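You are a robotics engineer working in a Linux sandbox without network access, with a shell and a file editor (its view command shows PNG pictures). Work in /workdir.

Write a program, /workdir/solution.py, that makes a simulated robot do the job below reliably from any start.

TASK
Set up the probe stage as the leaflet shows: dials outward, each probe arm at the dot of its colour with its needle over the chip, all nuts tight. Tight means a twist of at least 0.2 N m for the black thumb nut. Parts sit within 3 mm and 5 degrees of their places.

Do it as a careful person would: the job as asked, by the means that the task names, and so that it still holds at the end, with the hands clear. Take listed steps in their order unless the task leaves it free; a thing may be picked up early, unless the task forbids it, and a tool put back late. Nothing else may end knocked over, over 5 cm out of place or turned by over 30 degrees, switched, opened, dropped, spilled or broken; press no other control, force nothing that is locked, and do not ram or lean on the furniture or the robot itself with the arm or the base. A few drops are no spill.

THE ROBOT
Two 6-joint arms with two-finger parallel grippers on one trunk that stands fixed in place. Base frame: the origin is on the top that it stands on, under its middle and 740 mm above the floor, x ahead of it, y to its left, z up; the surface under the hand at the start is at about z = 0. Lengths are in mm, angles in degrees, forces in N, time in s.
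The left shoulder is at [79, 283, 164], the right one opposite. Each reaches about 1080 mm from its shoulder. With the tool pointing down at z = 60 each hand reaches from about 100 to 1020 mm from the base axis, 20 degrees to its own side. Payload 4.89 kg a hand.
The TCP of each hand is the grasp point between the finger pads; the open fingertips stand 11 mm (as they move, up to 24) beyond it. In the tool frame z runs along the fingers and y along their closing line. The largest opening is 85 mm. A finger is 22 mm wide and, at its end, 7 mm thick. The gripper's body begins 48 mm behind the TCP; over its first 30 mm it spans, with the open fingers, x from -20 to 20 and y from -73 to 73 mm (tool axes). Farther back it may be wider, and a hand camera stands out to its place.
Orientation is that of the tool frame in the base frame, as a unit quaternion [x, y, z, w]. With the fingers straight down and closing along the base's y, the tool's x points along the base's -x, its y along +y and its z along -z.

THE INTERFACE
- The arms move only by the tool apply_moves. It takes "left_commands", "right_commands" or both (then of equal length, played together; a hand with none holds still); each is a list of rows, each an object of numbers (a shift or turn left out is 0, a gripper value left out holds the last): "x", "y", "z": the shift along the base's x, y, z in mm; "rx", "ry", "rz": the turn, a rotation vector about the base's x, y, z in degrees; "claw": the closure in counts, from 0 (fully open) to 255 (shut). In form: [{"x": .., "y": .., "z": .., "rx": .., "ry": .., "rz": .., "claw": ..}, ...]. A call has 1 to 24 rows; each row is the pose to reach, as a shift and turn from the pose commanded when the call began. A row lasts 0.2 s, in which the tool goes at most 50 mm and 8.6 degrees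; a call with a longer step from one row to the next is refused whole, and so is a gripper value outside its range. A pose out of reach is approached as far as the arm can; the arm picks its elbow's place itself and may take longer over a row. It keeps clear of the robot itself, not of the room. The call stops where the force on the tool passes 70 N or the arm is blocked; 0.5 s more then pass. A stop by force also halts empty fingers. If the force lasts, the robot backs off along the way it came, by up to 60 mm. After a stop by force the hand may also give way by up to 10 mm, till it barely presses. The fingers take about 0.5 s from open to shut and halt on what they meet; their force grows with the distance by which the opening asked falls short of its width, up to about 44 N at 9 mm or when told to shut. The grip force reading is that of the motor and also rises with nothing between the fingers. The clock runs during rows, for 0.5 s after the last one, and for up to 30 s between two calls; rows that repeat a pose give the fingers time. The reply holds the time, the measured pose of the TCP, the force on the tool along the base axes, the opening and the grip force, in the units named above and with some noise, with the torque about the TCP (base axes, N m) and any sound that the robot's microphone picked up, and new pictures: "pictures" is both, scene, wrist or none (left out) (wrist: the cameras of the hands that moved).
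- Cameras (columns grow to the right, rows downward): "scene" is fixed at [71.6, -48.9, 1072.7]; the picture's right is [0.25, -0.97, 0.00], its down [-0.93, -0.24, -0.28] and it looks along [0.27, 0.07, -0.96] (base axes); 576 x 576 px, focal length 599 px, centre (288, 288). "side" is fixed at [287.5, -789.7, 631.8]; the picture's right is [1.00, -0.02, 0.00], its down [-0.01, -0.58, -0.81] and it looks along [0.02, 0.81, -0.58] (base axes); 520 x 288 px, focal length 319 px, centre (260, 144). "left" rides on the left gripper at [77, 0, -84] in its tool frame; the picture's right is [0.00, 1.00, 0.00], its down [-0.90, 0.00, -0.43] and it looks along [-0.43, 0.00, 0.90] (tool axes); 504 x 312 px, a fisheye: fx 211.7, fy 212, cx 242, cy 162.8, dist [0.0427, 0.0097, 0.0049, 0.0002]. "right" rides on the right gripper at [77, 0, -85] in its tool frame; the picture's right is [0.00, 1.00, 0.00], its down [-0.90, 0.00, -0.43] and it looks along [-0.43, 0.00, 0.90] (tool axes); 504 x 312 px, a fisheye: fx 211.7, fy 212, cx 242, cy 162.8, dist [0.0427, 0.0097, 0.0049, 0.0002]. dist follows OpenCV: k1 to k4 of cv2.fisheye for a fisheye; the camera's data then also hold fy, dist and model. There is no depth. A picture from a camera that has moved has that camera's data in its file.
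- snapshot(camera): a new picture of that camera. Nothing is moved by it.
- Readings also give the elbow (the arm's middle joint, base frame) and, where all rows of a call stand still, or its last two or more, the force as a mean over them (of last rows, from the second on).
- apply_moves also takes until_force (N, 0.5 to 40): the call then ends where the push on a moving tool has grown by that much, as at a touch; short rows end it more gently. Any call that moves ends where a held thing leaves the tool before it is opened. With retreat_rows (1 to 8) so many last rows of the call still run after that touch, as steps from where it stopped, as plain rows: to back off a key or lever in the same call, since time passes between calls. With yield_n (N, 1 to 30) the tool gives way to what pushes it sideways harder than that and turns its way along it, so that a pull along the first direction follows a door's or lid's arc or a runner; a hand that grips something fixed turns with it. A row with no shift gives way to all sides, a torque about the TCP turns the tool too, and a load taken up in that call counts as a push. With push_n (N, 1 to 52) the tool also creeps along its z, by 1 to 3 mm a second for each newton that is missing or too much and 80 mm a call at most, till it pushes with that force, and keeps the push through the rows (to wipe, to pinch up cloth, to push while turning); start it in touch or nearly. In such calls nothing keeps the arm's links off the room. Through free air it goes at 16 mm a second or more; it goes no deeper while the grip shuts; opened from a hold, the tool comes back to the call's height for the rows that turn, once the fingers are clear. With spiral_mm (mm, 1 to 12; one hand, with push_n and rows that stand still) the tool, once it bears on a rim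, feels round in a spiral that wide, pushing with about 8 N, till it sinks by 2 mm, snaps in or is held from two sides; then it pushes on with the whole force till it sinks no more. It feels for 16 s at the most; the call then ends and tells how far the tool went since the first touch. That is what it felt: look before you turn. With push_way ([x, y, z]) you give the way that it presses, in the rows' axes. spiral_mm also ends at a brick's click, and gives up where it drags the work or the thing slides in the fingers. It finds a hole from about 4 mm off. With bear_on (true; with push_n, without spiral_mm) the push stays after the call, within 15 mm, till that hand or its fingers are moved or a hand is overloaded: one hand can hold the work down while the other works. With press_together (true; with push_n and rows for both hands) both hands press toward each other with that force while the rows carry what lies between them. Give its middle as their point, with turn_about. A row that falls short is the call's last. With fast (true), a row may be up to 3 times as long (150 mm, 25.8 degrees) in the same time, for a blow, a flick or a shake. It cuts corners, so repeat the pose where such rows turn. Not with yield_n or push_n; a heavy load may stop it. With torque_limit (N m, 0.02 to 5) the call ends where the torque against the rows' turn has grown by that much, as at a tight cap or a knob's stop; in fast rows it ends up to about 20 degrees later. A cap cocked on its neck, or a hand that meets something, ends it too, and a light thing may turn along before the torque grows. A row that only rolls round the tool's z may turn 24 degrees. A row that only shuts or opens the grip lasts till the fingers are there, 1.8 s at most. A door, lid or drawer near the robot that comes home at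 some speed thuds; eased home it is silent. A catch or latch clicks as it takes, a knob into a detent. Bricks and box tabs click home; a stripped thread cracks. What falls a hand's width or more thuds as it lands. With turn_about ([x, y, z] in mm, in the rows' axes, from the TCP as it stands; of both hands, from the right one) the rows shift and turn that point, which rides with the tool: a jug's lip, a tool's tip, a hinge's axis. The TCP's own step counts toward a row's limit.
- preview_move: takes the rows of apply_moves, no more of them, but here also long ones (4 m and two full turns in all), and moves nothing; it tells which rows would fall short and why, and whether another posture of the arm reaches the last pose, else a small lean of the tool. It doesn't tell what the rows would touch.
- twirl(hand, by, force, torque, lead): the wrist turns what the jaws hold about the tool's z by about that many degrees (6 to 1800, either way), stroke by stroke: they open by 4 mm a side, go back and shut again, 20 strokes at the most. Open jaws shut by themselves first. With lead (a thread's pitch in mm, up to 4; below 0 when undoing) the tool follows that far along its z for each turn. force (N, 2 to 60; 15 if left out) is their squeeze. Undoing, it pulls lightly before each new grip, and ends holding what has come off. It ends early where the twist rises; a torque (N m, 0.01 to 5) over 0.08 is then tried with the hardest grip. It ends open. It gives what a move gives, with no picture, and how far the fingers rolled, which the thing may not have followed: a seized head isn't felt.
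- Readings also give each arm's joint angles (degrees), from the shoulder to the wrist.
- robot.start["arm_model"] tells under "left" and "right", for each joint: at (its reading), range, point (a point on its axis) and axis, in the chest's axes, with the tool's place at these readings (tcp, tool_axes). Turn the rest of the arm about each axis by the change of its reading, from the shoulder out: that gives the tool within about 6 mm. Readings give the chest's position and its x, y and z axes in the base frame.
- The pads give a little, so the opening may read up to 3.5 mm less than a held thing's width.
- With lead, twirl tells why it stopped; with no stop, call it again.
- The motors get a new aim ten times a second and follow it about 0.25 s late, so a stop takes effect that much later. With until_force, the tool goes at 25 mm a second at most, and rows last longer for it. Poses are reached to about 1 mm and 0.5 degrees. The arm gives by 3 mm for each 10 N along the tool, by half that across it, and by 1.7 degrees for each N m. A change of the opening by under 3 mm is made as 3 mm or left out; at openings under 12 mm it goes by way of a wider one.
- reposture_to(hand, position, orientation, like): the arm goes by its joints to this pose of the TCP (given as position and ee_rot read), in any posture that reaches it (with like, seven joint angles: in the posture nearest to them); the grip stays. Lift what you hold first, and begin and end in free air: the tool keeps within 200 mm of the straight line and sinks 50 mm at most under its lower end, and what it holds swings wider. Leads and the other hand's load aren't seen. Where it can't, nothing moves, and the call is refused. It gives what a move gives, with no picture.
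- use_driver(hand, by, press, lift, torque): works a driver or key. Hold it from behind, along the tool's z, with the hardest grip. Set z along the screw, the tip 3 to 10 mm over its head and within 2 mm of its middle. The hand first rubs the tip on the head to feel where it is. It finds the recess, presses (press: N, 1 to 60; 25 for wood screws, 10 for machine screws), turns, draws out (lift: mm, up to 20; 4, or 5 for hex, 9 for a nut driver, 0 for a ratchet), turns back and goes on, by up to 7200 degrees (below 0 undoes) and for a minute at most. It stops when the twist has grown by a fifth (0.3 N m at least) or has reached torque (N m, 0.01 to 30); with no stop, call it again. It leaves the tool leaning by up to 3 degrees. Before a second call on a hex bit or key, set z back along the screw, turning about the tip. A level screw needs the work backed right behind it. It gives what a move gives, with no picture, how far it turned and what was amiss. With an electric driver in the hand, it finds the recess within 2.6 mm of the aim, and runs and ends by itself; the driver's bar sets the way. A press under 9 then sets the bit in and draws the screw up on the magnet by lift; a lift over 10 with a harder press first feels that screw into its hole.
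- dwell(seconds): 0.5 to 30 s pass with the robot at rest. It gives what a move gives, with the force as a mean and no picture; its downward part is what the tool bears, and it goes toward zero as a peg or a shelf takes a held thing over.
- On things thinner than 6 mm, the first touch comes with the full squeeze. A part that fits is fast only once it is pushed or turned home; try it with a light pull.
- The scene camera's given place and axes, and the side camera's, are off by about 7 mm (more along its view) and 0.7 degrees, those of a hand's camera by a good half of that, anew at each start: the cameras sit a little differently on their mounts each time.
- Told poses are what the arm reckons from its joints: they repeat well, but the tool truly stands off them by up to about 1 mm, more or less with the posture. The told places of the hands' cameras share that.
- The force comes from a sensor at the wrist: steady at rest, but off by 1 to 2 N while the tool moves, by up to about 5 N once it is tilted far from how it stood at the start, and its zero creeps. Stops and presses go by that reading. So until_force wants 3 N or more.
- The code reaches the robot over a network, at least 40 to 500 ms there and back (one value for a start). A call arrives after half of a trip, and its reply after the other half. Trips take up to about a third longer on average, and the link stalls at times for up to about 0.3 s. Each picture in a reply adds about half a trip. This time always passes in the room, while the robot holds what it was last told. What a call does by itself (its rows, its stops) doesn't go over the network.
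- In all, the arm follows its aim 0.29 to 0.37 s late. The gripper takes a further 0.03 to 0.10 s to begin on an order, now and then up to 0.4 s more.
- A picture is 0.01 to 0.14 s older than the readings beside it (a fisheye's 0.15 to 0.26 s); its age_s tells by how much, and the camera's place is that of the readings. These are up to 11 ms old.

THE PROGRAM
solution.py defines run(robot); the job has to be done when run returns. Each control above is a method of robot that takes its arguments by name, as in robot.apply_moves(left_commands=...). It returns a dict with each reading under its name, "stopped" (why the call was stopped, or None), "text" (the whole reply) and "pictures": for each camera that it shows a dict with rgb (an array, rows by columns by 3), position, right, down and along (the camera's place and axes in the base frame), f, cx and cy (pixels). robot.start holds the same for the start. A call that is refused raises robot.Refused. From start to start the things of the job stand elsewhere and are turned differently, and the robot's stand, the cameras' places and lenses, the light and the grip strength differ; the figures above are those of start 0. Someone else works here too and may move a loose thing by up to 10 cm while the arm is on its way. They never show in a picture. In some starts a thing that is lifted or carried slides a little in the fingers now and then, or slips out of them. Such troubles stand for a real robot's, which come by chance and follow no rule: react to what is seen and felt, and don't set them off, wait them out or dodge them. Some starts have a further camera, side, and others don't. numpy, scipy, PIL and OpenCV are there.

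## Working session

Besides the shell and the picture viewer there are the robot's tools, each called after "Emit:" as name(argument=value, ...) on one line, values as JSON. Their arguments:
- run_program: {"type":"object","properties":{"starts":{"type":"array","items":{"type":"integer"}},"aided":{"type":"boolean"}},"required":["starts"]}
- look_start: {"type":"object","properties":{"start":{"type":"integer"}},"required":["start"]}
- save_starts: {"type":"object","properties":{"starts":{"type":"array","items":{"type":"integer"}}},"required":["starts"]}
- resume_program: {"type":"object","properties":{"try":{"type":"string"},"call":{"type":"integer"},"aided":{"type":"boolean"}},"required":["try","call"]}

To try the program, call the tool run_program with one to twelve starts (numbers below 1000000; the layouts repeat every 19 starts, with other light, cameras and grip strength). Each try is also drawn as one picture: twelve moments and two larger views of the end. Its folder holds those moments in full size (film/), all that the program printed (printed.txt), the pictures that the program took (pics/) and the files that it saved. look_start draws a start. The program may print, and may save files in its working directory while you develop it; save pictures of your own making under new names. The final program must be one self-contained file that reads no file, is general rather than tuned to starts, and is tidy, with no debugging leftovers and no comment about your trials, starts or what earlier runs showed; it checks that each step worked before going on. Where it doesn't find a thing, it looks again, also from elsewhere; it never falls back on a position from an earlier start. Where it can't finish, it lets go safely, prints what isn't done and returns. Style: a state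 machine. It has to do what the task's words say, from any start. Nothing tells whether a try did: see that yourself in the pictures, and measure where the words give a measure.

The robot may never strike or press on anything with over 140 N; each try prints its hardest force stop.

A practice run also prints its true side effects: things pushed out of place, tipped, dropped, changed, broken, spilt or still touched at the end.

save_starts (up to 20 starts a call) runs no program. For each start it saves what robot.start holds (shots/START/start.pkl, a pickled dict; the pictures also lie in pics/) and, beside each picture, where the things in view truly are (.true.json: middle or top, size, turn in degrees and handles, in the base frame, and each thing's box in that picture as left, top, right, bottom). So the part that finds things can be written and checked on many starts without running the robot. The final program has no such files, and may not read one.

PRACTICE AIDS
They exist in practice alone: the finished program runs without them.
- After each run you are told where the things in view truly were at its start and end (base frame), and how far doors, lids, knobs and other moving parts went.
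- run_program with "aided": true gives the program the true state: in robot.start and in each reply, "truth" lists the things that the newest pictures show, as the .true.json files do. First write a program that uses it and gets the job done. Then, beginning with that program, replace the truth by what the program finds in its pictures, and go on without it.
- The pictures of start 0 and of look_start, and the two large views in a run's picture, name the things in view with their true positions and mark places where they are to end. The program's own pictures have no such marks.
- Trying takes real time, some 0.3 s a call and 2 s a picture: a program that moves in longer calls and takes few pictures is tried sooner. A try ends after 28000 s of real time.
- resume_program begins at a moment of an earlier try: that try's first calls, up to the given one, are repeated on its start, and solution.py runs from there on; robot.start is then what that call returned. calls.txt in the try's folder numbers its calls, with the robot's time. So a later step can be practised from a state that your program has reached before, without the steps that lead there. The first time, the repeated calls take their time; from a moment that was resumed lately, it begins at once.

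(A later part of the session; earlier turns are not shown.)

```bash
cd /workdir; cat dev/src/30_model.py dev/src/35_kit.py dev/src/20_body.py
```

```text
# --------------------------------------------------------------------------------------
# Shape models: solids with their colours, and edges
# --------------------------------------------------------------------------------------

RED, BLUE, YELLOW, GREEN, BLACK, PALE = range(6)
COLOUR_NAMES = {RED: "red", BLUE: "blue", YELLOW: "yellow", GREEN: "green"}


def line(a, b, darker=(0, 0, 0), piece=4.0):
    """Edge pieces as rows of point, half tangent, the way to the darker side if known, and weight."""
    a, b = np.array(a, float), np.array(b, float)
    n = max(1, round(np.linalg.norm(b - a) / piece))
    points = a + (np.arange(n)[:, None] + 0.5) / n * (b - a)
    return np.hstack([points, np.tile((b - a) / (2 * n), (n, 1)), np.tile(darker, (n, 1)), np.ones((n, 1))])


def loop(corners, dark=0, piece=4.0):
    """A polygon's edges; dark is 1 where it is darker inside and -1 where it is brighter."""
    corners = np.array(corners, float)
    return np.vstack([line(a, b, dark * unit(corners.mean(axis=0) - (a + b) / 2), piece)
                      for a, b in zip(corners, np.roll(corners, -1, axis=0))])


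def rectangle(x0, x1, y0, y1, z):
    return [(x0, y0, z), (x1, y0, z), (x1, y1, z), (x0, y1, z)]


def circle(centre, radius, count, axis=Z):
    turns = np.arange(count) * 2 * np.pi / count
    return centre + radius * np.column_stack([np.cos(turns), np.sin(turns)]) @ frame_along(axis)[:, :2].T


def ring(centre, radius, dark=0, axis=Z, weight=1.0):
    count = int(np.clip(radius * 1.6, 12, 40))
    out = circle(np.zeros(3), 1.0, count, axis)
    return np.hstack([centre + radius * out, np.cross(axis, out) * np.pi * radius / count, -dark * out,
                      np.full((count, 1), weight)])


def moved_edges(edges, T):
    return np.hstack([apply(T, edges[:, :3]), edges[:, 3:6] @ T[:3, :3].T, edges[:, 6:9] @ T[:3, :3].T,
                      edges[:, 9:]])


class Model:
    """A rigid thing: its solids, its sharp edges and its round sides (a, b, radius, dark)."""

    def __init__(self, solids, edges, barrels=()):
        self.solids, self.edges, self.barrels = solids, np.vstack(edges), barrels
        self.core = solids.grown(-0.12)

    def outline(self, eye):
        """The edge pieces that an eye in the model's frame sees."""
        edges = [self.edges]
        for a, b, radius, dark in self.barrels:
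            a, b = np.array(a, float), np.array(b, float)
            side = unit(np.cross(b - a, eye - a))
            edges += [line(a + s * radius * side, b + s * radius * side, -dark * s * side) for s in (1, -1)]
        edges = np.vstack(edges)
        return np.split(edges[~self.core.hide(edges[:, :3], eye)], (3, 6, 9), axis=1)


class Kind(Model):
    """A kind of loose part.

    pieces: its solids, each with a colour and the weight of that colour as evidence
    ups: its axes that may point up at rest, the upright one first
    twins: turns about its centre after which it looks much the same
    patch: its colours, height and half width as seen from above
    flanks: where to grip it, as the pose of a zone with the closing line along y, and its half sizes
    """

    SIGHTS = unit(np.column_stack([np.cos(np.arange(160) * 2.39996), np.sin(np.arange(160) * 2.39996),
                                   np.tan(np.arcsin(np.linspace(-0.994, 0.994, 160)))]))
    SAMPLES = 72

    def __init__(self, name, pieces, edges, barrels, *, centre, ups, twins, patch, flanks, is_round=False, needle=None):
        super().__init__(sum((solids for solids, _, _ in pieces), Solids()), edges, barrels)
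        self.name, self.pieces, self.patch, self.flanks = name, pieces, patch, flanks
        self.is_round, self.needle = is_round, needle
        self.centre, self.ups = np.array(centre, float), np.array(ups, float)
        self.twins = [pose(self.centre - R @ self.centre, R) for R in twins]
        self.cloud = self.solids.surface(4.0)
        corners = self.solids.surface(9.0)
        self.feet = corners[self.solids.distance(corners + 0.5 * unit(corners - self.centre)) > 0]

    def skin(self):
        """For each line of sight: evenly weighted points, their normals and colours, and the whole weight."""
        points, normals, colours = [], [], []
        for solids, colour, weight in self.pieces:
            p, n = solids.facets(4.0 / weight)
            bare = self.solids.distance(p + 0.05 * n) > 0
            points += list(p[bare])
            normals += list(n[bare])
            colours += [colour] * bare.sum()
        points, normals, picks, weights = np.array(points), np.array(normals), [], []
        for sight in self.SIGHTS:
            seen = ~self.solids.hide(points + 0.1 * normals, self.centre + 300 * sight)
            shares = np.cumsum(np.maximum(normals @ sight, 0) * seen)
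            picks.append(np.searchsorted(shares, (np.arange(self.SAMPLES) + 0.5) / self.SAMPLES * shares[-1]))
            weights.append(shares[-1])
        return ((points - self.centre).astype(np.float32)[picks], normals.astype(np.float32)[picks],
                np.array(colours)[picks], np.array(weights) / max(weights))


# --------------------------------------------------------------------------------------
# The kit. A part's frame lies at the foot of its bore, with x pointing outward
# --------------------------------------------------------------------------------------

BOARD_TOP, PLATE_TOP, STUD_TOP = 8.0, 26.0, 80.0
STATIONS = (58.0, 122.0, -122.0, -58.0)
STUD_RADIUS, DOT_RADIUS = 82.0, 122.0


def station_frame(direction, height=0.0):
    return pose(R=turn(Z, direction)) @ pose((STUD_RADIUS, 0, height))


def stage_model():
    """The base plate, in a frame on the table under its centre pin."""
    z = PLATE_TOP
    solids = box((-94.5, -129.5, 0), (94.5, 129.5, z)) + cylinder((0, 0, z), (0, 0, z + 8), 5)
    edges = [loop(rectangle(-94.1, 94.1, -129, 129, z), 0, 8), ring((0, 0, z + 8), 4.2),
             loop(rectangle(-89.3, -76.7, -25, 25, z), -1)]
    barrels = []
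    for direction in STATIONS:
        T = station_frame(direction)
        fittings = cylinder((0, 0, z), (0, 0, STUD_TOP - 1), 3)
        marks = [ring((DOT_RADIUS - STUD_RADIUS, 0, z), 7, -1), ring((0, 0, STUD_TOP), 2)]
        for end in (1, -1):
            outer, inner, short, top = 26.3 * end, 23.6 * end, 16.3 * end, z + 7
            fittings += box((outer, -18.3, z), (inner, 18.3, top))
            marks += [line((outer, -18.3, top), (outer, 18.3, top), end * X),
                      line((inner, -15.6, top), (inner, 15.6, top))]
            for side in (1, -1):
                fittings += box((outer, 18.3 * side, z), (short, 15.6 * side, top))
                marks.append(line((outer, 18.3 * side, top), (short, 18.3 * side, top), side * Y, 5))
        solids += fittings.at(T)
        edges.append(moved_edges(np.vstack(marks), T))
        barrels.append((apply(T, (0, 0, 64)), apply(T, (0, 0, 76)), 3, 0))
    return Model(solids, edges, barrels)


def board_solids():
    """The kit board with the rests for the probe arms, in the stage's frame."""
    solids = box((-108, -380, -10), (212, 380, BOARD_TOP))
    for x, y in itertools.product((-23, -76), (-256, -220, 220, 256)):
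        solids += box((x - 12, y - 4, 0), (x + 12, y + 4, 16))
    return solids


def disc(radius, z0, z1):
    return cylinder((0, 0, z0), (0, 0, z1), radius)


def upright_edges(x0, x1, half_width, height):
    return [line((x, y, 0), (x, y, height)) for x in (x0, x1) for y in (-half_width, half_width)]


def round_flanks(radius, z0, z1):
    return [(pose((0, 0, (z0 + z1) / 2), turn(Z, way)), (0, radius, (z1 - z0) / 2)) for way in range(0, 180, 15)]


def box_flanks(centre, x, y, z):
    return [(pose(centre), (x, y, z)), (pose(centre, turn(X, 90)), (x, z, y))]


def chuck_kind():
    wall = Solids()
    for direction in range(0, 360, 20):
        wall += box((19.3, -4.4, 12), (26.4, 4.4, 16)).at(pose(R=turn(Z, direction)))
    edges = [ring((0, 0, 0), 26.8), ring((0, 0, 16), 26.5), ring((0, 0, 16), 19.3), ring((0, 0, 12), 19.2),
             ring((0, 0, -0.1), 5.5, 1)]
    pieces = [(disc(26.8, 0, 12) + wall, YELLOW, 0.5), (disc(5.5, -0.1, 1), BLACK, 1)]
    return Kind("chuck", pieces, edges, [((0, 0, 0), (0, 0, 16), 26.8, 0)], centre=(0, 0, 8), ups=[Z, -Z, X],
                twins=[turn(X, 180)], patch=([YELLOW], 14, 26), flanks=round_flanks(26.8, 0, 16), is_round=True)


def carrier_kind():
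    edges = [ring((0, 0, 0), 18), ring((0, 0, 13), 18), loop(rectangle(-11.5, 11.5, -11.5, 11.5, 14.2), 1),
             loop(rectangle(-5.8, 5.8, -5.8, 5.8, 15), -1)]
    pieces = [(disc(18, 0, 13), PALE, 1), (box((-11.5, -11.5, 13), (11.5, 11.5, 14.2)), BLACK, 2),
              (box((-5.8, -5.8, 14), (5.8, 5.8, 15)), PALE, 0.3)]
    return Kind("chip carrier", pieces, edges, [((0, 0, 0), (0, 0, 13), 18, 0)], centre=(0, 0, 7), ups=[Z, -Z, X],
                twins=[turn(X, 180), turn(Z, 45)], patch=([PALE, BLACK], 13, 17), flanks=round_flanks(18, 0, 13),
                is_round=True)


def positioner_kind():
    dial = (26.3, 0, 20), (34.8, 0, 20)
    body = box((-22, -14, 0), (22, 14, 30))
    edges = [loop(rectangle(-22, 22, -14, 14, 0)), loop(rectangle(-22.1, 22.1, -14.1, 14.1, 10.4), 0, 8),
             ring(dial[0], 6.5, 1, X, 2), ring(dial[1], 6.5, 1, X, 2)]
    edges += [ring((0, 0, z), 3.7, 1, weight=3) for z in (-0.1, 30.1)] + upright_edges(-22, 22, 14, 34)
    for side in (1, -1):
        body += box((-22, 7.8 * side, 30), (22, 14 * side, 34))
        edges += [loop(rectangle(-22, 22, 7.8 * side, 14 * side, 34)), line((22 * side, -6.5, 30), (22 * side, 6.5, 30))]
    pieces = [(body, PALE, 1), (cylinder(*dial, 6.5), BLACK, 3), (disc(3.7, -0.1, 30.1), BLACK, 5)]
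    return Kind("positioner", pieces, edges, [(*dial, 6.5, 1)], centre=(0, 0, 17), ups=[Z, Y, -Y, X, -Z],
                twins=[turn(axis, 180) for axis in (X, Y, Z)] + [turn(X, 90), turn(X, -90)],
                patch=([PALE], 32, 16), flanks=box_flanks((0, 0, 17), 22, 14, 17))


def arm_kind(colour):
    rod, needle = ((-26, 0, 7), (-62.5, 0, 7)), np.array([(-62.5, 0, 7), (-76, 0, -2.5)])
    edges = [loop(rectangle(-26, 22, -6, 6, z)) for z in (0, 12)] + upright_edges(-26, 22, 6, 12)
    edges += [ring((0, 0, z), 3.65, 1, weight=3) for z in (-0.1, 12.1)] + [line((-62.5, -1, 7), (-62.5, 1, 7))]
    pieces = [(box((-26, -6, 0), (22, 6, 12)), colour, 1), (cylinder(*rod, 1.75), YELLOW, 2),
              (disc(3.65, -0.1, 12.1), BLACK, 4), (cylinder(*needle, 0.5), PALE, 0.01)]
    return Kind(f"{COLOUR_NAMES[colour]} probe arm", pieces, edges, [(*rod, 1.75, 0)], centre=(-2, 0, 6),
                ups=[Z, Y, -Y, -X, -Z], twins=[turn(X, roll) for roll in (90, 180, 270)], patch=([colour], 11, 9),
                flanks=box_flanks((-2, 0, 6), 24, 6, 6), needle=needle)


def nut_kind():
    edges = [ring((0, 0, 4), 12.8, 1), ring((0, 0, 13.5), 12.8), ring((0, 0, 0), 7.5), ring((0, 0, 14), 4.8, -1),
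             ring((0, 0, 14.1), 3, 1), ring((0, 0, -0.1), 3, 1, weight=2)]
    pieces = [(disc(12.8, 4, 13.5) + disc(7.5, 0, 4), BLACK, 2), (disc(4.8, 13, 14), YELLOW, 6),
              (disc(3, 13.5, 14.1), BLACK, 1)]
    barrels = [((0, 0, 4), (0, 0, 13.5), 12.8, 1), ((0, 0, 0), (0, 0, 4), 7.5, 1)]
    return Kind("thumb nut", pieces, edges, barrels, centre=(0, 0, 8.5), ups=[Z, -Z, X], twins=[turn(X, 180)],
                patch=([BLACK, YELLOW], 12, 13), flanks=round_flanks(12.8, 4, 13.5), is_round=True)


CHUCK, CARRIER, POSITIONER, NUT = chuck_kind(), carrier_kind(), positioner_kind(), nut_kind()
PROBE_ARMS = {colour: arm_kind(colour) for colour in COLOUR_NAMES}
CHIP_SQUARES = np.array([(s * x, s * y, 15) for s in (1, -1) for x, y in ((-1.4, 4.3), (1.4, 1.4), (4.3, -1.4))])
STAGE = stage_model()
STUD_AXES = np.array([station_frame(way, z)[:3, 3] for way in STATIONS for z in np.arange(PLATE_TOP, STUD_TOP, 1.0)])
PLATE = box((-94.5, -129.5, 0), (94.5, 129.5, PLATE_TOP))
BOARD = board_solids()
TABLE = box((-400, -1200, -100), (1200, 1200, 0))
BACK_WALL = box((705, -1200, 0), (900, 1200, 900))


def leaflet_space(y0, y1):
    """The wedge that the leaflet takes up, leaning back behind the board."""
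    slope = pose((489, 0, 0), turn(Y, 35))
    return box((0, y0, -20), (250, y1, 335)).at(slope)


# --------------------------------------------------------------------------------------
# The robot's own body
# --------------------------------------------------------------------------------------

HANDS = ("left", "right")
OTHER = {"left": "right", "right": "left"}
SIDE = {"left": 1.0, "right": -1.0}
FULL_OPENING = 85.2
LENS = np.array([77.0, 0.0, -84.5])
FINGERS_DOWN = np.diag([-1.0, 1.0, -1.0])

MAST = (cylinder((-3, 0, 0), (-3, 0, 50), 50) + cylinder((-3, 0, 50), (-3, 0, 82), 36)
        + box((-122, -29, 78), (73, 29, 97)) + cylinder((0, 0, 95), (-210, 0, 1000), 22))


def tool_pose(position, yaw=0.0, pitch=0.0):
    """Fingers down; at yaw 0 the camera looks ahead, and a positive pitch raises its gaze."""
    return pose(position, turn(Z, yaw) @ turn(Y, -pitch) @ FINGERS_DOWN)


def finger_link(opening):
    """The inner link of a finger as (y, z) in the tool frame."""
    y = (opening - FULL_OPENING) / 2 + 37.0
    return y, math.sqrt(57.5 ** 2 - y ** 2)


def fingertip(opening):
    """How far the fingertips stand beyond the TCP."""
    return finger_link(opening)[1] - 33.3


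def pads(opening):
    tip, inner = fingertip(opening), opening / 2
    return (box((-11, inner, tip - 37.5), (11, inner + 7.5, tip))
            + box((-11, -inner, tip - 37.5), (11, -inner - 7.5, tip)))


def linkage(opening):
    """All of the gripper but its pads and camera, in the tool frame."""
    y, z = finger_link(opening)
    swing = math.atan2(37, 44) - math.atan2(y, z)
    crank = (30.6 + 31.7 * math.cos(swing - 0.12), -83.5 + 31.7 * math.sin(swing - 0.12))
    solids = cylinder((0, 0, -142), (0, 0, -86), 38) + box((-29, -40, -90), (29, 40, -66))
    for s in (1, -1):
        inner, outer = (0, s * (13.2 + y), z - 77.5), (0, s * (31.2 + y), z - 84.0)
        solids += bar((0, s * 13.2, -77.5), inner, 39, 12)
        solids += bar((0, s * crank[0], crank[1]), outer, 27, 12)
        solids += bar(outer, (0, s * (opening / 2 + 5), z - 56), 16, 7)
        for joint, half in ((inner, 19.5), (outer, 13.5), ((0, s * crank[0], crank[1]), 13.5)):
            solids += cylinder(joint - half * X, joint + half * X, 6.5)
    return solids


CAMERA_CASE = box((56, -23, -122), (104, 23, -76)) + box((30, -10, -140), (80, 10, -105))


@functools.lru_cache(maxsize=None)
def hand_points(opening):
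    """Points on the pads, and on the rest of the hand, in the tool frame."""
    return pads(opening).surface(3.0), (linkage(opening) + CAMERA_CASE).surface(9.0)


class Linkage:
    """Kinematics of one arm with its elbow up, from the arm model that the robot tells."""

    def __init__(self, hand, model, chest):
        points, tcp = np.array(model["point"], float), np.array(model["tcp"], float)
        across = unit(model["axis"][1])
        self.side = SIDE[hand]
        self.base = points[0] + chest
        self.offsets = (points[[1, 3, 5]] - points[0]) @ across
        self.upper = np.linalg.norm(np.cross(points[3] - points[1], across))
        self.lower = np.linalg.norm(points[4] - points[3])
        self.wrist = abs((points[6] - points[5]) @ unit(model["axis"][5]))
        self.hand = np.linalg.norm(np.cross(tcp - points[5], unit(model["axis"][5])))
        self.ranges = np.array(model["range"], float)[[0, 1, 3, 4, 5, 6]]
        self.collar = cylinder((*self.base[:2], 25), (*self.base[:2], 79), 101)

    def solve(self, T):
        """Joint angles and the chain of joint centres for a tool pose, or None."""
        tool = T[:3, 2]
        centre = T[:3, 3] - self.hand * tool
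        reach = math.hypot(*(centre - self.base)[:2])
        if reach < abs(self.offsets[2]) + 5:
            return None
        facing = heading(centre - self.base) - math.degrees(math.asin(self.offsets[2] / reach))
        ahead, across = turn(Z, facing)[:, :2].T
        axis = unit(np.cross(tool, across))
        forearm_end = centre - self.wrist * axis + (self.offsets[1] - self.offsets[2]) * across
        out, up = (forearm_end - self.base) @ ahead, (forearm_end - self.base)[2]
        bend = (out ** 2 + up ** 2 - self.upper ** 2 - self.lower ** 2) / (2 * self.upper * self.lower)
        if abs(bend) > 1:
            return None
        bend = math.acos(bend)
        lean = math.atan2(out, up) - math.atan2(self.lower * math.sin(bend),
                                                self.upper + self.lower * math.cos(bend))
        elbow = self.base + self.upper * (math.sin(lean) * ahead + math.cos(lean) * Z)
        joints = np.array([
            -self.side * wrap(facing), math.degrees(lean), math.degrees(bend),
            math.degrees(lean + bend + math.atan2(axis[2], axis @ ahead)),
            angle(tool, -self.side * across),
            self.side * math.degrees(math.atan2(T[:3, 1] @ -axis, T[:3, 0] @ -axis))])
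        inward = np.sign(self.offsets[0]) * across
        shoulder, wrist_top = self.base + self.offsets[0] * across, centre - self.wrist * axis
        links = [(self.base - 164 * Z, self.base - 122 * Z, 77), (self.base - 101 * Z, self.base + 19 * Z, 57),
                 (self.base + 38 * inward, shoulder, 60), (shoulder, elbow + self.offsets[0] * across, 58),
                 (elbow + self.offsets[0] * across + 15 * inward, elbow, 62),
                 (elbow + self.offsets[1] * across, forearm_end, 46),
                 (forearm_end - 15 * inward, wrist_top, 54), (wrist_top - 15 * axis, centre, 49),
                 (centre - 18 * tool, centre + 95 * tool, 44)]
        return joints, links

    def within_range(self, joints, margin=3.0):
        return bool(np.all(joints > self.ranges[:, 0] + margin) and np.all(joints < self.ranges[:, 1] - margin))
```

```bash
cd /workdir; for k in 1 6 0; do echo "== $k"; sed -e "s/\['head pan, tilt: [^']*'\]//" runs/016_start$k/log.txt | tr -s ' ' | grep -n -B7 -A4 -E "!! [a-z_]*:" | cut -c1-420; done
```

```text
== 1
210- 612.6 INSPECT yellow probe arm #91
211- 624.2 seen in [91, 92] [ 132.6 -258.2 8. ] yaw -123.3 tilt 88.5 sup 0.63 share 0.67 lead 133 | err [ 0.2 -0.2 1. ] yaw -123/-124 tilt 89/90
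212- 624.2 APPROACH yellow probe arm #93
213- 624.2 plan 3 right lean 41/90 yaw 56 tip [-2.6 -0.6 6. ] cost 0 slack 14
214- 626.9 apply r 1 {} [ 128.4 -238.8 82.1] F [0.4 0.2 0. ] o 26.4 
215- 631.9 GRASP yellow probe arm #93
216- 631.9 hover #93 shift [ 0.5 -0.3 0. ] yaw -0.2 sup 0.07 share -1.00 | err [ 36.8 -23.5 4. ] yaw -124/-166 tilt 88/90
217: 631.9 !! grasp: the yellow probe arm is not where it was seen
218- 631.9 RECOVER yellow probe arm #94
219- 635.0 apply r 5 {'until_force': 15} [ 176. -199. 91.3] F [ 1.7 0.6 -2.9] o 26.4 
220- 635.0 INSPECT yellow probe arm #94
221- 647.4 seen in [94, 95, 96] nothing
222: 647.4 !! inspect: the yellow probe arm is no longer there
223- 647.4 RECOVER yellow probe arm #97
224- 647.4 SEARCH yellow probe arm #97
225- 654.4 missing {}
226- 654.4 INSPECT yellow probe arm #99
--
247- 698.6 apply l 1 {} [ 25.4 812.1 370.4] F [ 0.2 -0.5 -0.3] o 26.4 
248- 707.3 preview refused left [ 25.4 812.1 370.5] [ 330.1 -256.6 98.6] other [-262. -644.5 370.4] left hand would fall short: row 23 (row 23: the arm would meet the robot's body; short by 54.0 mm and 0.0 degrees; another posture of the arm reaches the last pose)
249- 707.3 preview refused left [ 25.4 812.1 370.5] [ 330.1 -256.6 98.6] other [-262. -644.5 370.4] left hand would fall short: row 23 (row 23: the arm would meet the robot's body; short by 3.0 mm and 1.0 degrees; another posture of the arm reaches the last pose)
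250- 707.3 preview refused left [ 25.4 812.1 370.5] [ 330.1 -256.6 98.6] other [-262. -644.5 370.4] left hand would fall short: row 21, 22, 23 (row 21: the arm would meet the robot's body; short by 6.0 mm and 1.0 degrees; another posture of the arm reaches the last pose)
251- 710.8 apply l 1 {} [ 25.3 812.1 370.4] F [ 0.3 -0.4 -0.5] o 26.4 
252- 710.8 preview refused left [ 25.3 812.1 370.4] [ 330.1 -256.6 98.6] other [-261.6 -645. 370.4] left hand would fall short: row 23 (row 23: the arm would meet the robot's body; short by 55.0 mm and 0.0 degrees; another posture of the arm reaches the last pose)
253- 728.7 apply l 19 {} [ 314.2 -283.3 138.2] F [-0.1 1.2 -1.2] o 26.4 ["left hand out of reach, approached as far as the arm can: row 17 (row 17: the arm would meet the robot's body; short by 23.0 mm and 0.0 degrees)"]
254: 728.7 !! approach: the hand fell short of its aim
255- 728.7 RECOVER yellow probe arm #106
256- 728.7 INSPECT yellow probe arm #106
257- 737.9 seen in [106, 107] [ 343.5 -234.1 30. ] yaw -87.1 tilt 90.0 sup 0.78 share 0.67 lead 136 | err [-0.5 -0.1 0. ] yaw -87/0 tilt 90/90
258- 737.9 APPROACH yellow probe arm #108
== 6
229- 618.1 APPROACH blue probe arm #93
230- 618.1 MAKE_ROOM blue probe arm #93
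231- 621.7 apply l 1 {} [-136.3 760.1 370.1] F [ 0. -0.1 0.3] o 0.0 
232- 638.3 apply l 12 {'until_force': 3} [172.2 354.5 42.5] F [0.8 0. 2.3] o 0.0 stopped in row 6 (left hand): the force on the tool changed by as much as was asked; the commanded pose now lies on the row's line, as far along as the tool got 
233- 642.2 apply l 15 {'push_n': 3, 'push_way': [0, 0, -1]} [142.9 302.7 40.7] F [0.4 0.4 2.1] o 0.0 
234- 644.0 INSPECT blue probe arm #93
235- 648.1 apply l 24 {} [133.6 295.8 120.7] F [-0.1 -0.4 1.1] o 85.2 stopped in row 15 (left hand): the arm was blocked (arm near the robot's body); the commanded pose is now the measured one ['stops so far: 1']
236: 648.1 !! inspect: stopped in row 15 (left hand): the arm was blocked (arm near the robot's body); the commanded pose is now the measured one
237- 648.1 RECOVER blue probe arm #93
238- 648.1 INSPECT blue probe arm #93
239- 648.1 preview refused left [133.6 295.8 120.7] [126.9 290.9 83.4] other [ 430.2 -286.2 369.9] left hand would fall short: row 2, 3, 4, 5, 6, 7, 8, 9 (row 2: the arm would meet the robot's body; short by 6.0 mm and 10.0 degrees; another posture of the arm reaches the last pose)
240- 648.1 preview refused left [133.6 295.8 120.7] [126.9 290.9 83.4] other [ 430.2 -286.2 369.9] left hand would fall short: row 1, 2, 3, 4, 5, 6, 7, 8, 9, 10, 11 (row 1: the arm would meet the robot's body; short by 0.0 mm and 4.0 degrees; another posture of the arm reaches the last pose)
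--
248- 660.7 plan 2 right lean 21/45 yaw 151 tip [-16.6 0. 9.6] cost 26 slack 14
249- 663.6 apply r 1 {} [ 430.2 -286.1 369.8] F [ 0. -0.5 -0.2] o 26.0 ['stops so far: 1']
250- 668.3 apply l 17 {} [151.4 713.5 262.3] F [ 0.1 -0.2 0. ] o 85.2 ['stops so far: 1']
251- 672.6 apply l 17 {} [-262.7 644.5 369.8] F [ 0. -0.8 0. ] o 85.2 ['stops so far: 1']
252- 677.9 apply r 21 {} [167.3 323. 89.2] F [ 0.2 -0.8 1.4] o 26.0 ['stops so far: 1']
253- 677.9 GRASP blue probe arm #95
254- 677.9 hover #95 shift [0.3 1.3 0. ] yaw -0.4 sup 0.15 share -0.10 | err [ -7.7 -24.1 9.6] yaw 146/179 tilt 26/90
255: 677.9 !! grasp: the blue probe arm is not where it was seen
256- 677.9 RECOVER blue probe arm #96
257- 677.9 INSPECT blue probe arm #96
258- 680.9 apply r 6 {} [126.8 263.7 101.4] F [-0.2 -0.6 0.2] o 85.2 ['stops so far: 1']
259- 683.9 apply r 7 {} [166. 334.4 88. ] F [-1. -0.1 2.3] o 85.2 ['stops so far: 1']
--
268- 693.9 apply r 10 {'until_force': 6} [170.7 359.5 36.6] F [-0.7 -0.6 0.7] o 20.4 ['stops so far: 1']
269- 695.1 apply r 1 {} [170.7 359.6 36.9] F [-0.6 -0.4 1.2] o 12.0 ['stops so far: 1']
270- 697.0 apply r 5 {} [170.6 359.5 83.6] F [-0.1 -1.5 -2.7] o 12.3 ['stops so far: 1']
271- 697.0 CARRY blue probe arm #99
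272- 697.0 in hand #99 fit 3 shift [5.3 0.3 4.9] turn [ 0. 19.1 0.1] sup 0.50 | err [ 1.1 -1.1 0.8] yaw 179/-173 tilt 91/86
273- 701.2 apply r 12 {} [327.1 320.3 85.8] F [ 2.2 0. -1.5] o 12.3 ['stops so far: 1']
274- 701.2 SET_DOWN blue probe arm #100
275: 701.2 !! set_down: the blue probe arm is not seen where the fingers should hold it
276- 701.2 RECOVER blue probe arm #101
277- 703.8 apply r 4 {} [327.2 320.8 92.7] F [ 1.6 -0.1 -0.8] o 12.3 ['stops so far: 1']
278- 708.1 apply r 24 {'until_force': 4} [327.4 320.5 66.4] F [ 2.3 0. -0.9] o 12.3 stopped in row 18 (right hand): the force on the tool changed by as much as was asked; the commanded pose now lies on the row's line, as far along as the tool got ['stops so far: 1']
279- 708.1 lowered: off [ 0.3 -0.2 7.1] yaw -19.2 target [342.8 326.5 22.1]
--
301- 742.9 SET_DOWN blue probe arm #105
302- 742.9 in hand #105 fit 0 shift [ 1.5 -1. 0.1] turn [-0.3 0.1 -0. ] sup 0.80 | err [2.1 0.3 0.5] yaw 171/171 tilt 90/90
303- 744.8 apply r 1 {} [402.9 260.7 54. ] F [ 0.7 -1.1 -4.2] o 12.0 ['stops so far: 1']
304- 746.9 apply r 8 {'until_force': 4} [402.9 260.6 44.5] F [ 1.6 0.2 -2.6] o 12.0 stopped in row 7 (right hand): the force on the tool changed by as much as was asked; the commanded pose now lies on the row's line, as far along as the tool got ['stops so far: 1']
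305- 746.9 lowered: off [0.1 0.2 0.9] yaw 23.0 target [420.2 244.8 30. ]
306- 748.1 apply r 1 {} [402.9 260.6 44.4] F [ 1.4 0.2 -3.3] o 26.4 ['stops so far: 1']
307- 749.6 apply r 5 {} [379.8 273. 59.5] F [ 1.4 -0.5 -3.9] o 26.4 ['right hand out of reach, approached as far as the arm can: row 3 (row 3: the arm would meet the other arm; short by 4.0 mm and 0.0 degrees)', 'stops so far: 1']
308: 749.6 !! set_down: the hand fell short of its aim
309- 749.6 RECOVER blue probe arm #106
310- 750.6 apply r 4 {'until_force': 15} [378.7 273.3 60.5] F [ 1.1 0.1 -4. ] o 26.4 ['right hand out of reach, approached as far as the arm can: row 1 (row 1: the arm would meet the other arm; short by 9.0 mm and 0.0 degrees)', 'stops so far: 1']
311- 750.6 INSPECT blue probe arm #106
312- 754.9 apply r 14 {} [409. 165.9 118.4] F [0. 0. 0.] o 85.2 ['stops so far: 1']
== 0
172- 504.8 plan 1 right lean 2/0 yaw 64 tip [-2. 0. 6.1] cost 6 slack 14
173- 507.5 apply r 1 {} [ 430. -286.2 370.3] F [-0.4 -0.2 0.5] o 26.4 
174- 525.0 GRASP blue probe arm #74
175- 525.0 hover #74 shift [-1.5 -0.4 -0.1] yaw 0.0 sup 0.69 share 0.71 | err [-0.7 -0.2 -1.1] yaw 64/64 tilt 2/1
176- 530.0 apply r 10 {'until_force': 6} [104.6 187.6 29.7] F [ 0. -0.1 0.8] o 26.4 
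177- 531.4 apply r 1 {} [104.6 187.6 29.7] F [-0.1 -0.5 0.6] o 12.0 
178- 533.2 apply r 5 {} [104.8 187.3 77.2] F [-1.1 0.2 -0.3] o 0.0 stopped in row 5 (right hand): the held thing left the tool; the commanded pose is now the measured one 
179: 533.2 !! grasp: stopped in row 5 (right hand): the held thing left the tool; the commanded pose is now the measured one
180- 533.2 RECOVER blue probe arm #75
181- 534.5 apply r 1 {} [104.8 187.4 77.4] F [-1. 0.2 -0.1] o 26.0 
182- 534.5 SEARCH blue probe arm #75
183- 541.2 missing {}
--
310- 836.1 plan 1 left lean 0/0 yaw -25 tip [0. 0. 4.] cost 0 slack 14
311- 838.7 apply l 1 {} [-262.6 645.5 369.2] F [-0.2 0. 0.4] o 40.4 
312- 852.6 GRASP thumb nut #118
313- 852.6 hover #118 shift [ 1.4 1.2 -0. ] yaw 0.0 sup 0.83 share 0.96 | err [0.2 0.5 0.9] yaw -100/13 tilt 0/0
314- 857.5 apply l 10 {'until_force': 6} [287.8 291.3 36.7] F [-0.3 -0.3 0.6] o 40.4 
315- 859.1 apply l 1 {} [287.8 291.2 36.7] F [-0.1 -0.4 0.5] o 0.0 
316- 860.6 apply l 1 {} [287.8 291.2 36.7] F [-0.3 -0.5 0.6] o 40.0 
317: 860.6 !! grasp: the fingers did not close on the thumb nut as they should
318- 860.6 RECOVER thumb nut #119
319- 863.2 apply l 4 {'until_force': 15} [288.1 290.9 76.4] F [-0.6 -0.1 0. ] o 40.0 
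320- 863.2 INSPECT thumb nut #119
321- 871.4 seen in [119, 120] [ 65. 286.8 -0.2] yaw 179.2 tilt 0.0 sup 0.80 share 0.89 lead 176 | err [ 1. -0.2 -0.2] yaw 179/88 tilt 0/0
--
422-1532.5 CHECK the thumb nut at the blue dot #149
423-1537.6 seen in [148, 149] [316.1 -80. 67.6] yaw -57.6 tilt 0.0 sup 0.65 share 0.46 lead 219 | err [ 0.1 -0. -0.4] yaw -58/85 tilt 0/0
424-1537.6 stage [272.5 -10.7 0.1] d [-0. -0.3 -0. ] sup 0.81
425-1537.6 misfit [ 0.2 -7.9 0. 0. ]
426-1537.6 misfit [ 0.2 -7.9 0. 0. ]
427-1537.6 INSPECT thumb nut #150
428-1551.5 seen in [150, 151, 152] nothing
429:1551.5 !! inspect: the thumb nut is no longer there
430-1551.5 RECOVER thumb nut #153
431-1551.5 SEARCH thumb nut #153
432-1559.8 missing {}
433-1559.8 INSPECT thumb nut #155
```

```bash
cd /workdir; cp -r dev/src dev/src_bak3; cat dev/src/48_bench.py; grep -n "def under" -A12 dev/src/10_geometry.py; grep -n "def clears" -A14 dev/src/10_geometry.py; cat dev/mock.py | head -90
```

```text
# --------------------------------------------------------------------------------------
# What is known of the bench
# --------------------------------------------------------------------------------------

class Bench:
    """The stage, the leaflet, and the parts that lie loose or sit in their places."""

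    STOCK = {PROBE_ARMS[RED]: 1, PROBE_ARMS[BLUE]: 1, PROBE_ARMS[GREEN]: 1, CHUCK: 1, PROBE_ARMS[YELLOW]: 1,
             POSITIONER: 4, CARRIER: 1, NUT: 4}

    def __init__(self):
        self.stage, self.board, self.leaflet = None, None, leaflet_space(-450, 450)
        self.loose, self.fitted = [], []

    def place_stage(self, T):
        """Notes where the stage stands; what is fitted moves with it, and the board stays where it was."""
        T = pose((*T[:2, 3], 0), turn(Z, heading(T[:, 0])))
        for part in self.fitted:
            part.pose = T @ inverse(self.stage) @ part.pose
        self.stage = T

    @property
    def furniture(self):
        return MAST + BACK_WALL + self.leaflet

    def blanket(self, height):
        """The furniture, with a layer over the table and over the stage that holds all that lies there."""
        solids = self.furniture + box((-400, -1200, -100), (1200, 1200, height))
        if self.stage is None:
            return solids + box((100, -400, 0), (450, 400, STUD_TOP + 10))
        solids += box((-75, -110, 0), (75, 110, STUD_TOP + 6)).at(self.stage)
        for part in self.loose:
            if apply(part.pose, part.kind.feet)[:, 2].max() > height:
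                solids += part.solids.grown(10)
        return solids

    def fitted_solids(self, without=None):
        return sum((part.solids for part in self.fitted if part is not without), Solids())

    def screens(self, without=None):
        """What may stand between a camera and a part."""
        others = (part.kind.core.at(part.pose) for part in self.loose + self.fitted if part is not without)
        return sum(others, STAGE.core.at(self.stage))

    def obstacles(self, without=None):
        """What a hand must not touch; loose parts are less sure than the rest."""
        solids = self.furniture + TABLE + BOARD.at(self.board) + STAGE.solids.at(self.stage)
        loose = (part.solids.grown(1.2) for part in self.loose if part is not without)
        return sum(loose, solids + self.fitted_solids(without))

    def ground(self, without=None):
        return Ground(BOARD.at(self.board) + PLATE.at(self.stage) + self.fitted_solids(without))

    def search(self, kind, views, without=None):
        return Search(kind, views, self, without)

    def missing(self, kind):
        return self.STOCK[kind] - sum(part.kind is kind for part in self.loose + self.fitted)

    def forget(self, part):
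        self.loose, self.fitted = ([other for other in parts if other is not part] for parts in (self.loose, self.fitted))

    def revise(self, views, centre_part):
        """Brings the neighbours of a part up to date with close views of it."""
        middle = centre_part.centre
        for part in [p for p in self.loose if p is not centre_part and np.linalg.norm(p.centre - middle) < 130]:
            showing = [view for view in views if view.picture.shows(apply(part.pose, part.kind.feet)).mean() > 0.8]
            if len(showing) > 1:
                seen = self.search(part.kind, showing, part).sharpen(part.pose, Search.SNUG)
                if seen.support > 0.5 and seen.is_convincing:
                    part.pose = seen.pose
                elif seen.support < 0.3 and seen.share < 0:
                    self.forget(part)
        self.take_stock(views, (middle[0] - 130, middle[0] + 130, middle[1] - 130, middle[1] + 130))

    def find_leaflet(self, views):
        """Narrows the room that is kept for the leaflet to the run of paper behind the board."""
        ys = np.arange(-450, 451, 5.0)
        line_behind = np.column_stack([np.full(len(ys), 560.0), ys, np.zeros(len(ys))])
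        paper = np.convolve(top_view(views, line_behind, [PALE, BLACK]), np.ones(85) / 85, "same")
        if paper.max() > 0.6:
            self.leaflet = leaflet_space(ys[paper.argmax()] - 240, ys[paper.argmax()] + 240)

    def take_stock(self, views, area):
        """Adds the parts that are still missing, as far as the views show them within an area."""
        ground = self.ground()
        for kind in self.STOCK:
            if self.missing(kind) <= 0:
                continue
            taken = sum((part.solids for part in self.loose + self.fitted), self.furniture)
            places = [p for p in likely_places(kind, views, ground, area) if taken.distance(p)[0] > 5]
            found = []
            for place in places[:self.missing(kind) + 6]:
                if sum(part.support > 0.5 for part in found) >= self.missing(kind):
                    break
                part = self.search(kind, best_views(views, place)).around(place, 20)
                if part and part.is_convincing and not any(part.overlaps(other) for other in self.loose + self.fitted):
                    rivals = [other for other in found if part.overlaps(other)]
                    if all(part.support > other.support for other in rivals):
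                        found = [other for other in found if other not in rivals] + [part]
            self.loose += sorted(found, key=lambda part: -part.support - 0.5 * part.share)[:self.missing(kind)]

109:    def clears(self, points, clearance):
110-        """Tells whether all points keep this distance from the solids."""
111-        centres = self.frames[:, :3, 3]
112-        spans = np.einsum("nij,nj->ni", np.abs(self.frames[:, :3, :3]), self.halves) + clearance
113-        close = np.all((points.min(axis=0) < centres + spans) & (points.max(axis=0) > centres - spans), axis=1)
114-        within = np.ones((close.sum(), len(points)), bool)
115-        for i in range(3):
116-            within &= np.abs(points[:, i] - centres[close, i, None]) < spans[close, i, None]
117-        close[close] = within.any(axis=1)
118-        return not close.any() or bool(self.only(close).distance(points[within.any(axis=0)]).min() > clearance)
119-
120-    def local(self, points):
121-        return (points[None] - self.frames[:, None, :3, 3]) @ self.frames[:, :3, :3]
122-
123-    def distances(self, points):
import pickle,glob,sys,time
sys.path.insert(0,'dev')
from layouts import layout
class Mock:
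    class Refused(Exception): pass
    def __init__(s,k):
        s.k=k; s.start=pickle.load(open(f'shots/{k}/start.pkl','rb')); s.r={k:v for k,v in s.start.items() if k not in('pictures','arm_model')}; s.n=0; s.previews=0
        s.truth=layout(k)
        if not any('board' in t['name'] for t in s.truth): s.truth.append(dict(name='pink kit board',centre=[325,-10,8],size=[760,320,16]))
    def apply_moves(s,**kw):
        for h in HANDS:
            rows=kw.get(h+'_commands')
            if not rows: continue
            assert len(rows)<=24
            prev=np.eye(4)
            for r in rows:
                T=pose([r.get(a,0) for a in 'xyz'],turn_by([r.get(a,0) for a in('rx','ry','rz')])); d=difference(prev,T); prev=T
                assert np.linalg.norm(d[:3])<=50 and np.linalg.norm(d[3:])<=(24 if np.hypot(*d[3:5])<.5 and np.linalg.norm(d[:3])<1 else 8.6),d
                if 'claw' in r: s.r[h+'_opening']=85.2*(1-r['claw']/255)
            s.r[h+'_position']=np.array(s.r[h+'_position'])+T[:3,3]
            s.r[h+'_ee_rot']=Rotation.from_matrix(T[:3,:3]@Rotation.from_quat(s.r[h+'_ee_rot']).as_matrix()).as_quat()
            s.r['clock']+=.2*len(rows)+.8
        s.n+=1; return dict(s.r)
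    STRICT=3.0
    def preview_move(s,**kw):
        s.previews+=1; s.r['clock']+=.4; h='left' if 'left_commands' in kw else 'right'
        lk={k:Linkage(k,s.start['arm_model'][k],np.array([0,0,164.])) for k in HANDS}
        tool=lambda k:pose(s.r[k+'_position'],Rotation.from_quat(s.r[k+'_ee_rot']).as_matrix())
        T=tool(OTHER[h]); oth=Posture(T,*lk[OTHER[h]].solve(T)); T0=tool(h); need=s.STRICT+max(s.r[h+'_opening']-40,0)*.17
        need=min(need,Posture(T0,*lk[h].solve(T0)).gap(oth)-.5)
        for i,r in enumerate(kw[h+'_commands']):
            T=pose(T0[:3,3]+[r[a] for a in 'xyz'],turn_by([r[a] for a in('rx','ry','rz')])@T0[:3,:3]); q=lk[h].solve(T)
            pts=apply(T,np.vstack(hand_points(round(s.r[h+'_opening']))))
            if q and not all(l.collar.clears(pts,0) for l in lk.values()): return dict(text='would fall short: row %d collar'%(i+1))
            if not q or Posture(T,*q).gap(oth)<need: return dict(text='would fall short: row %d of %d gap %.0f'%(i+1,len(kw[h+'_commands']),Posture(T,*q).gap(oth) if q else -99))
        return dict(text='every row is in reach')
    def snapshot(s,camera):
        T=pose(s.r[camera+'_position'],Rotation.from_quat(s.r[camera+'_ee_rot']).as_matrix()); d=dict(s.start['pictures'][camera])
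        d.update(position=apply(T,LENS),right=T[:3,1],down=T[:3,:3]@[-.903,0,-.429],along=T[:3,:3]@[-.429,0,.903])
        return dict(pictures={camera:d},truth=s.truth,stopped=None)
```

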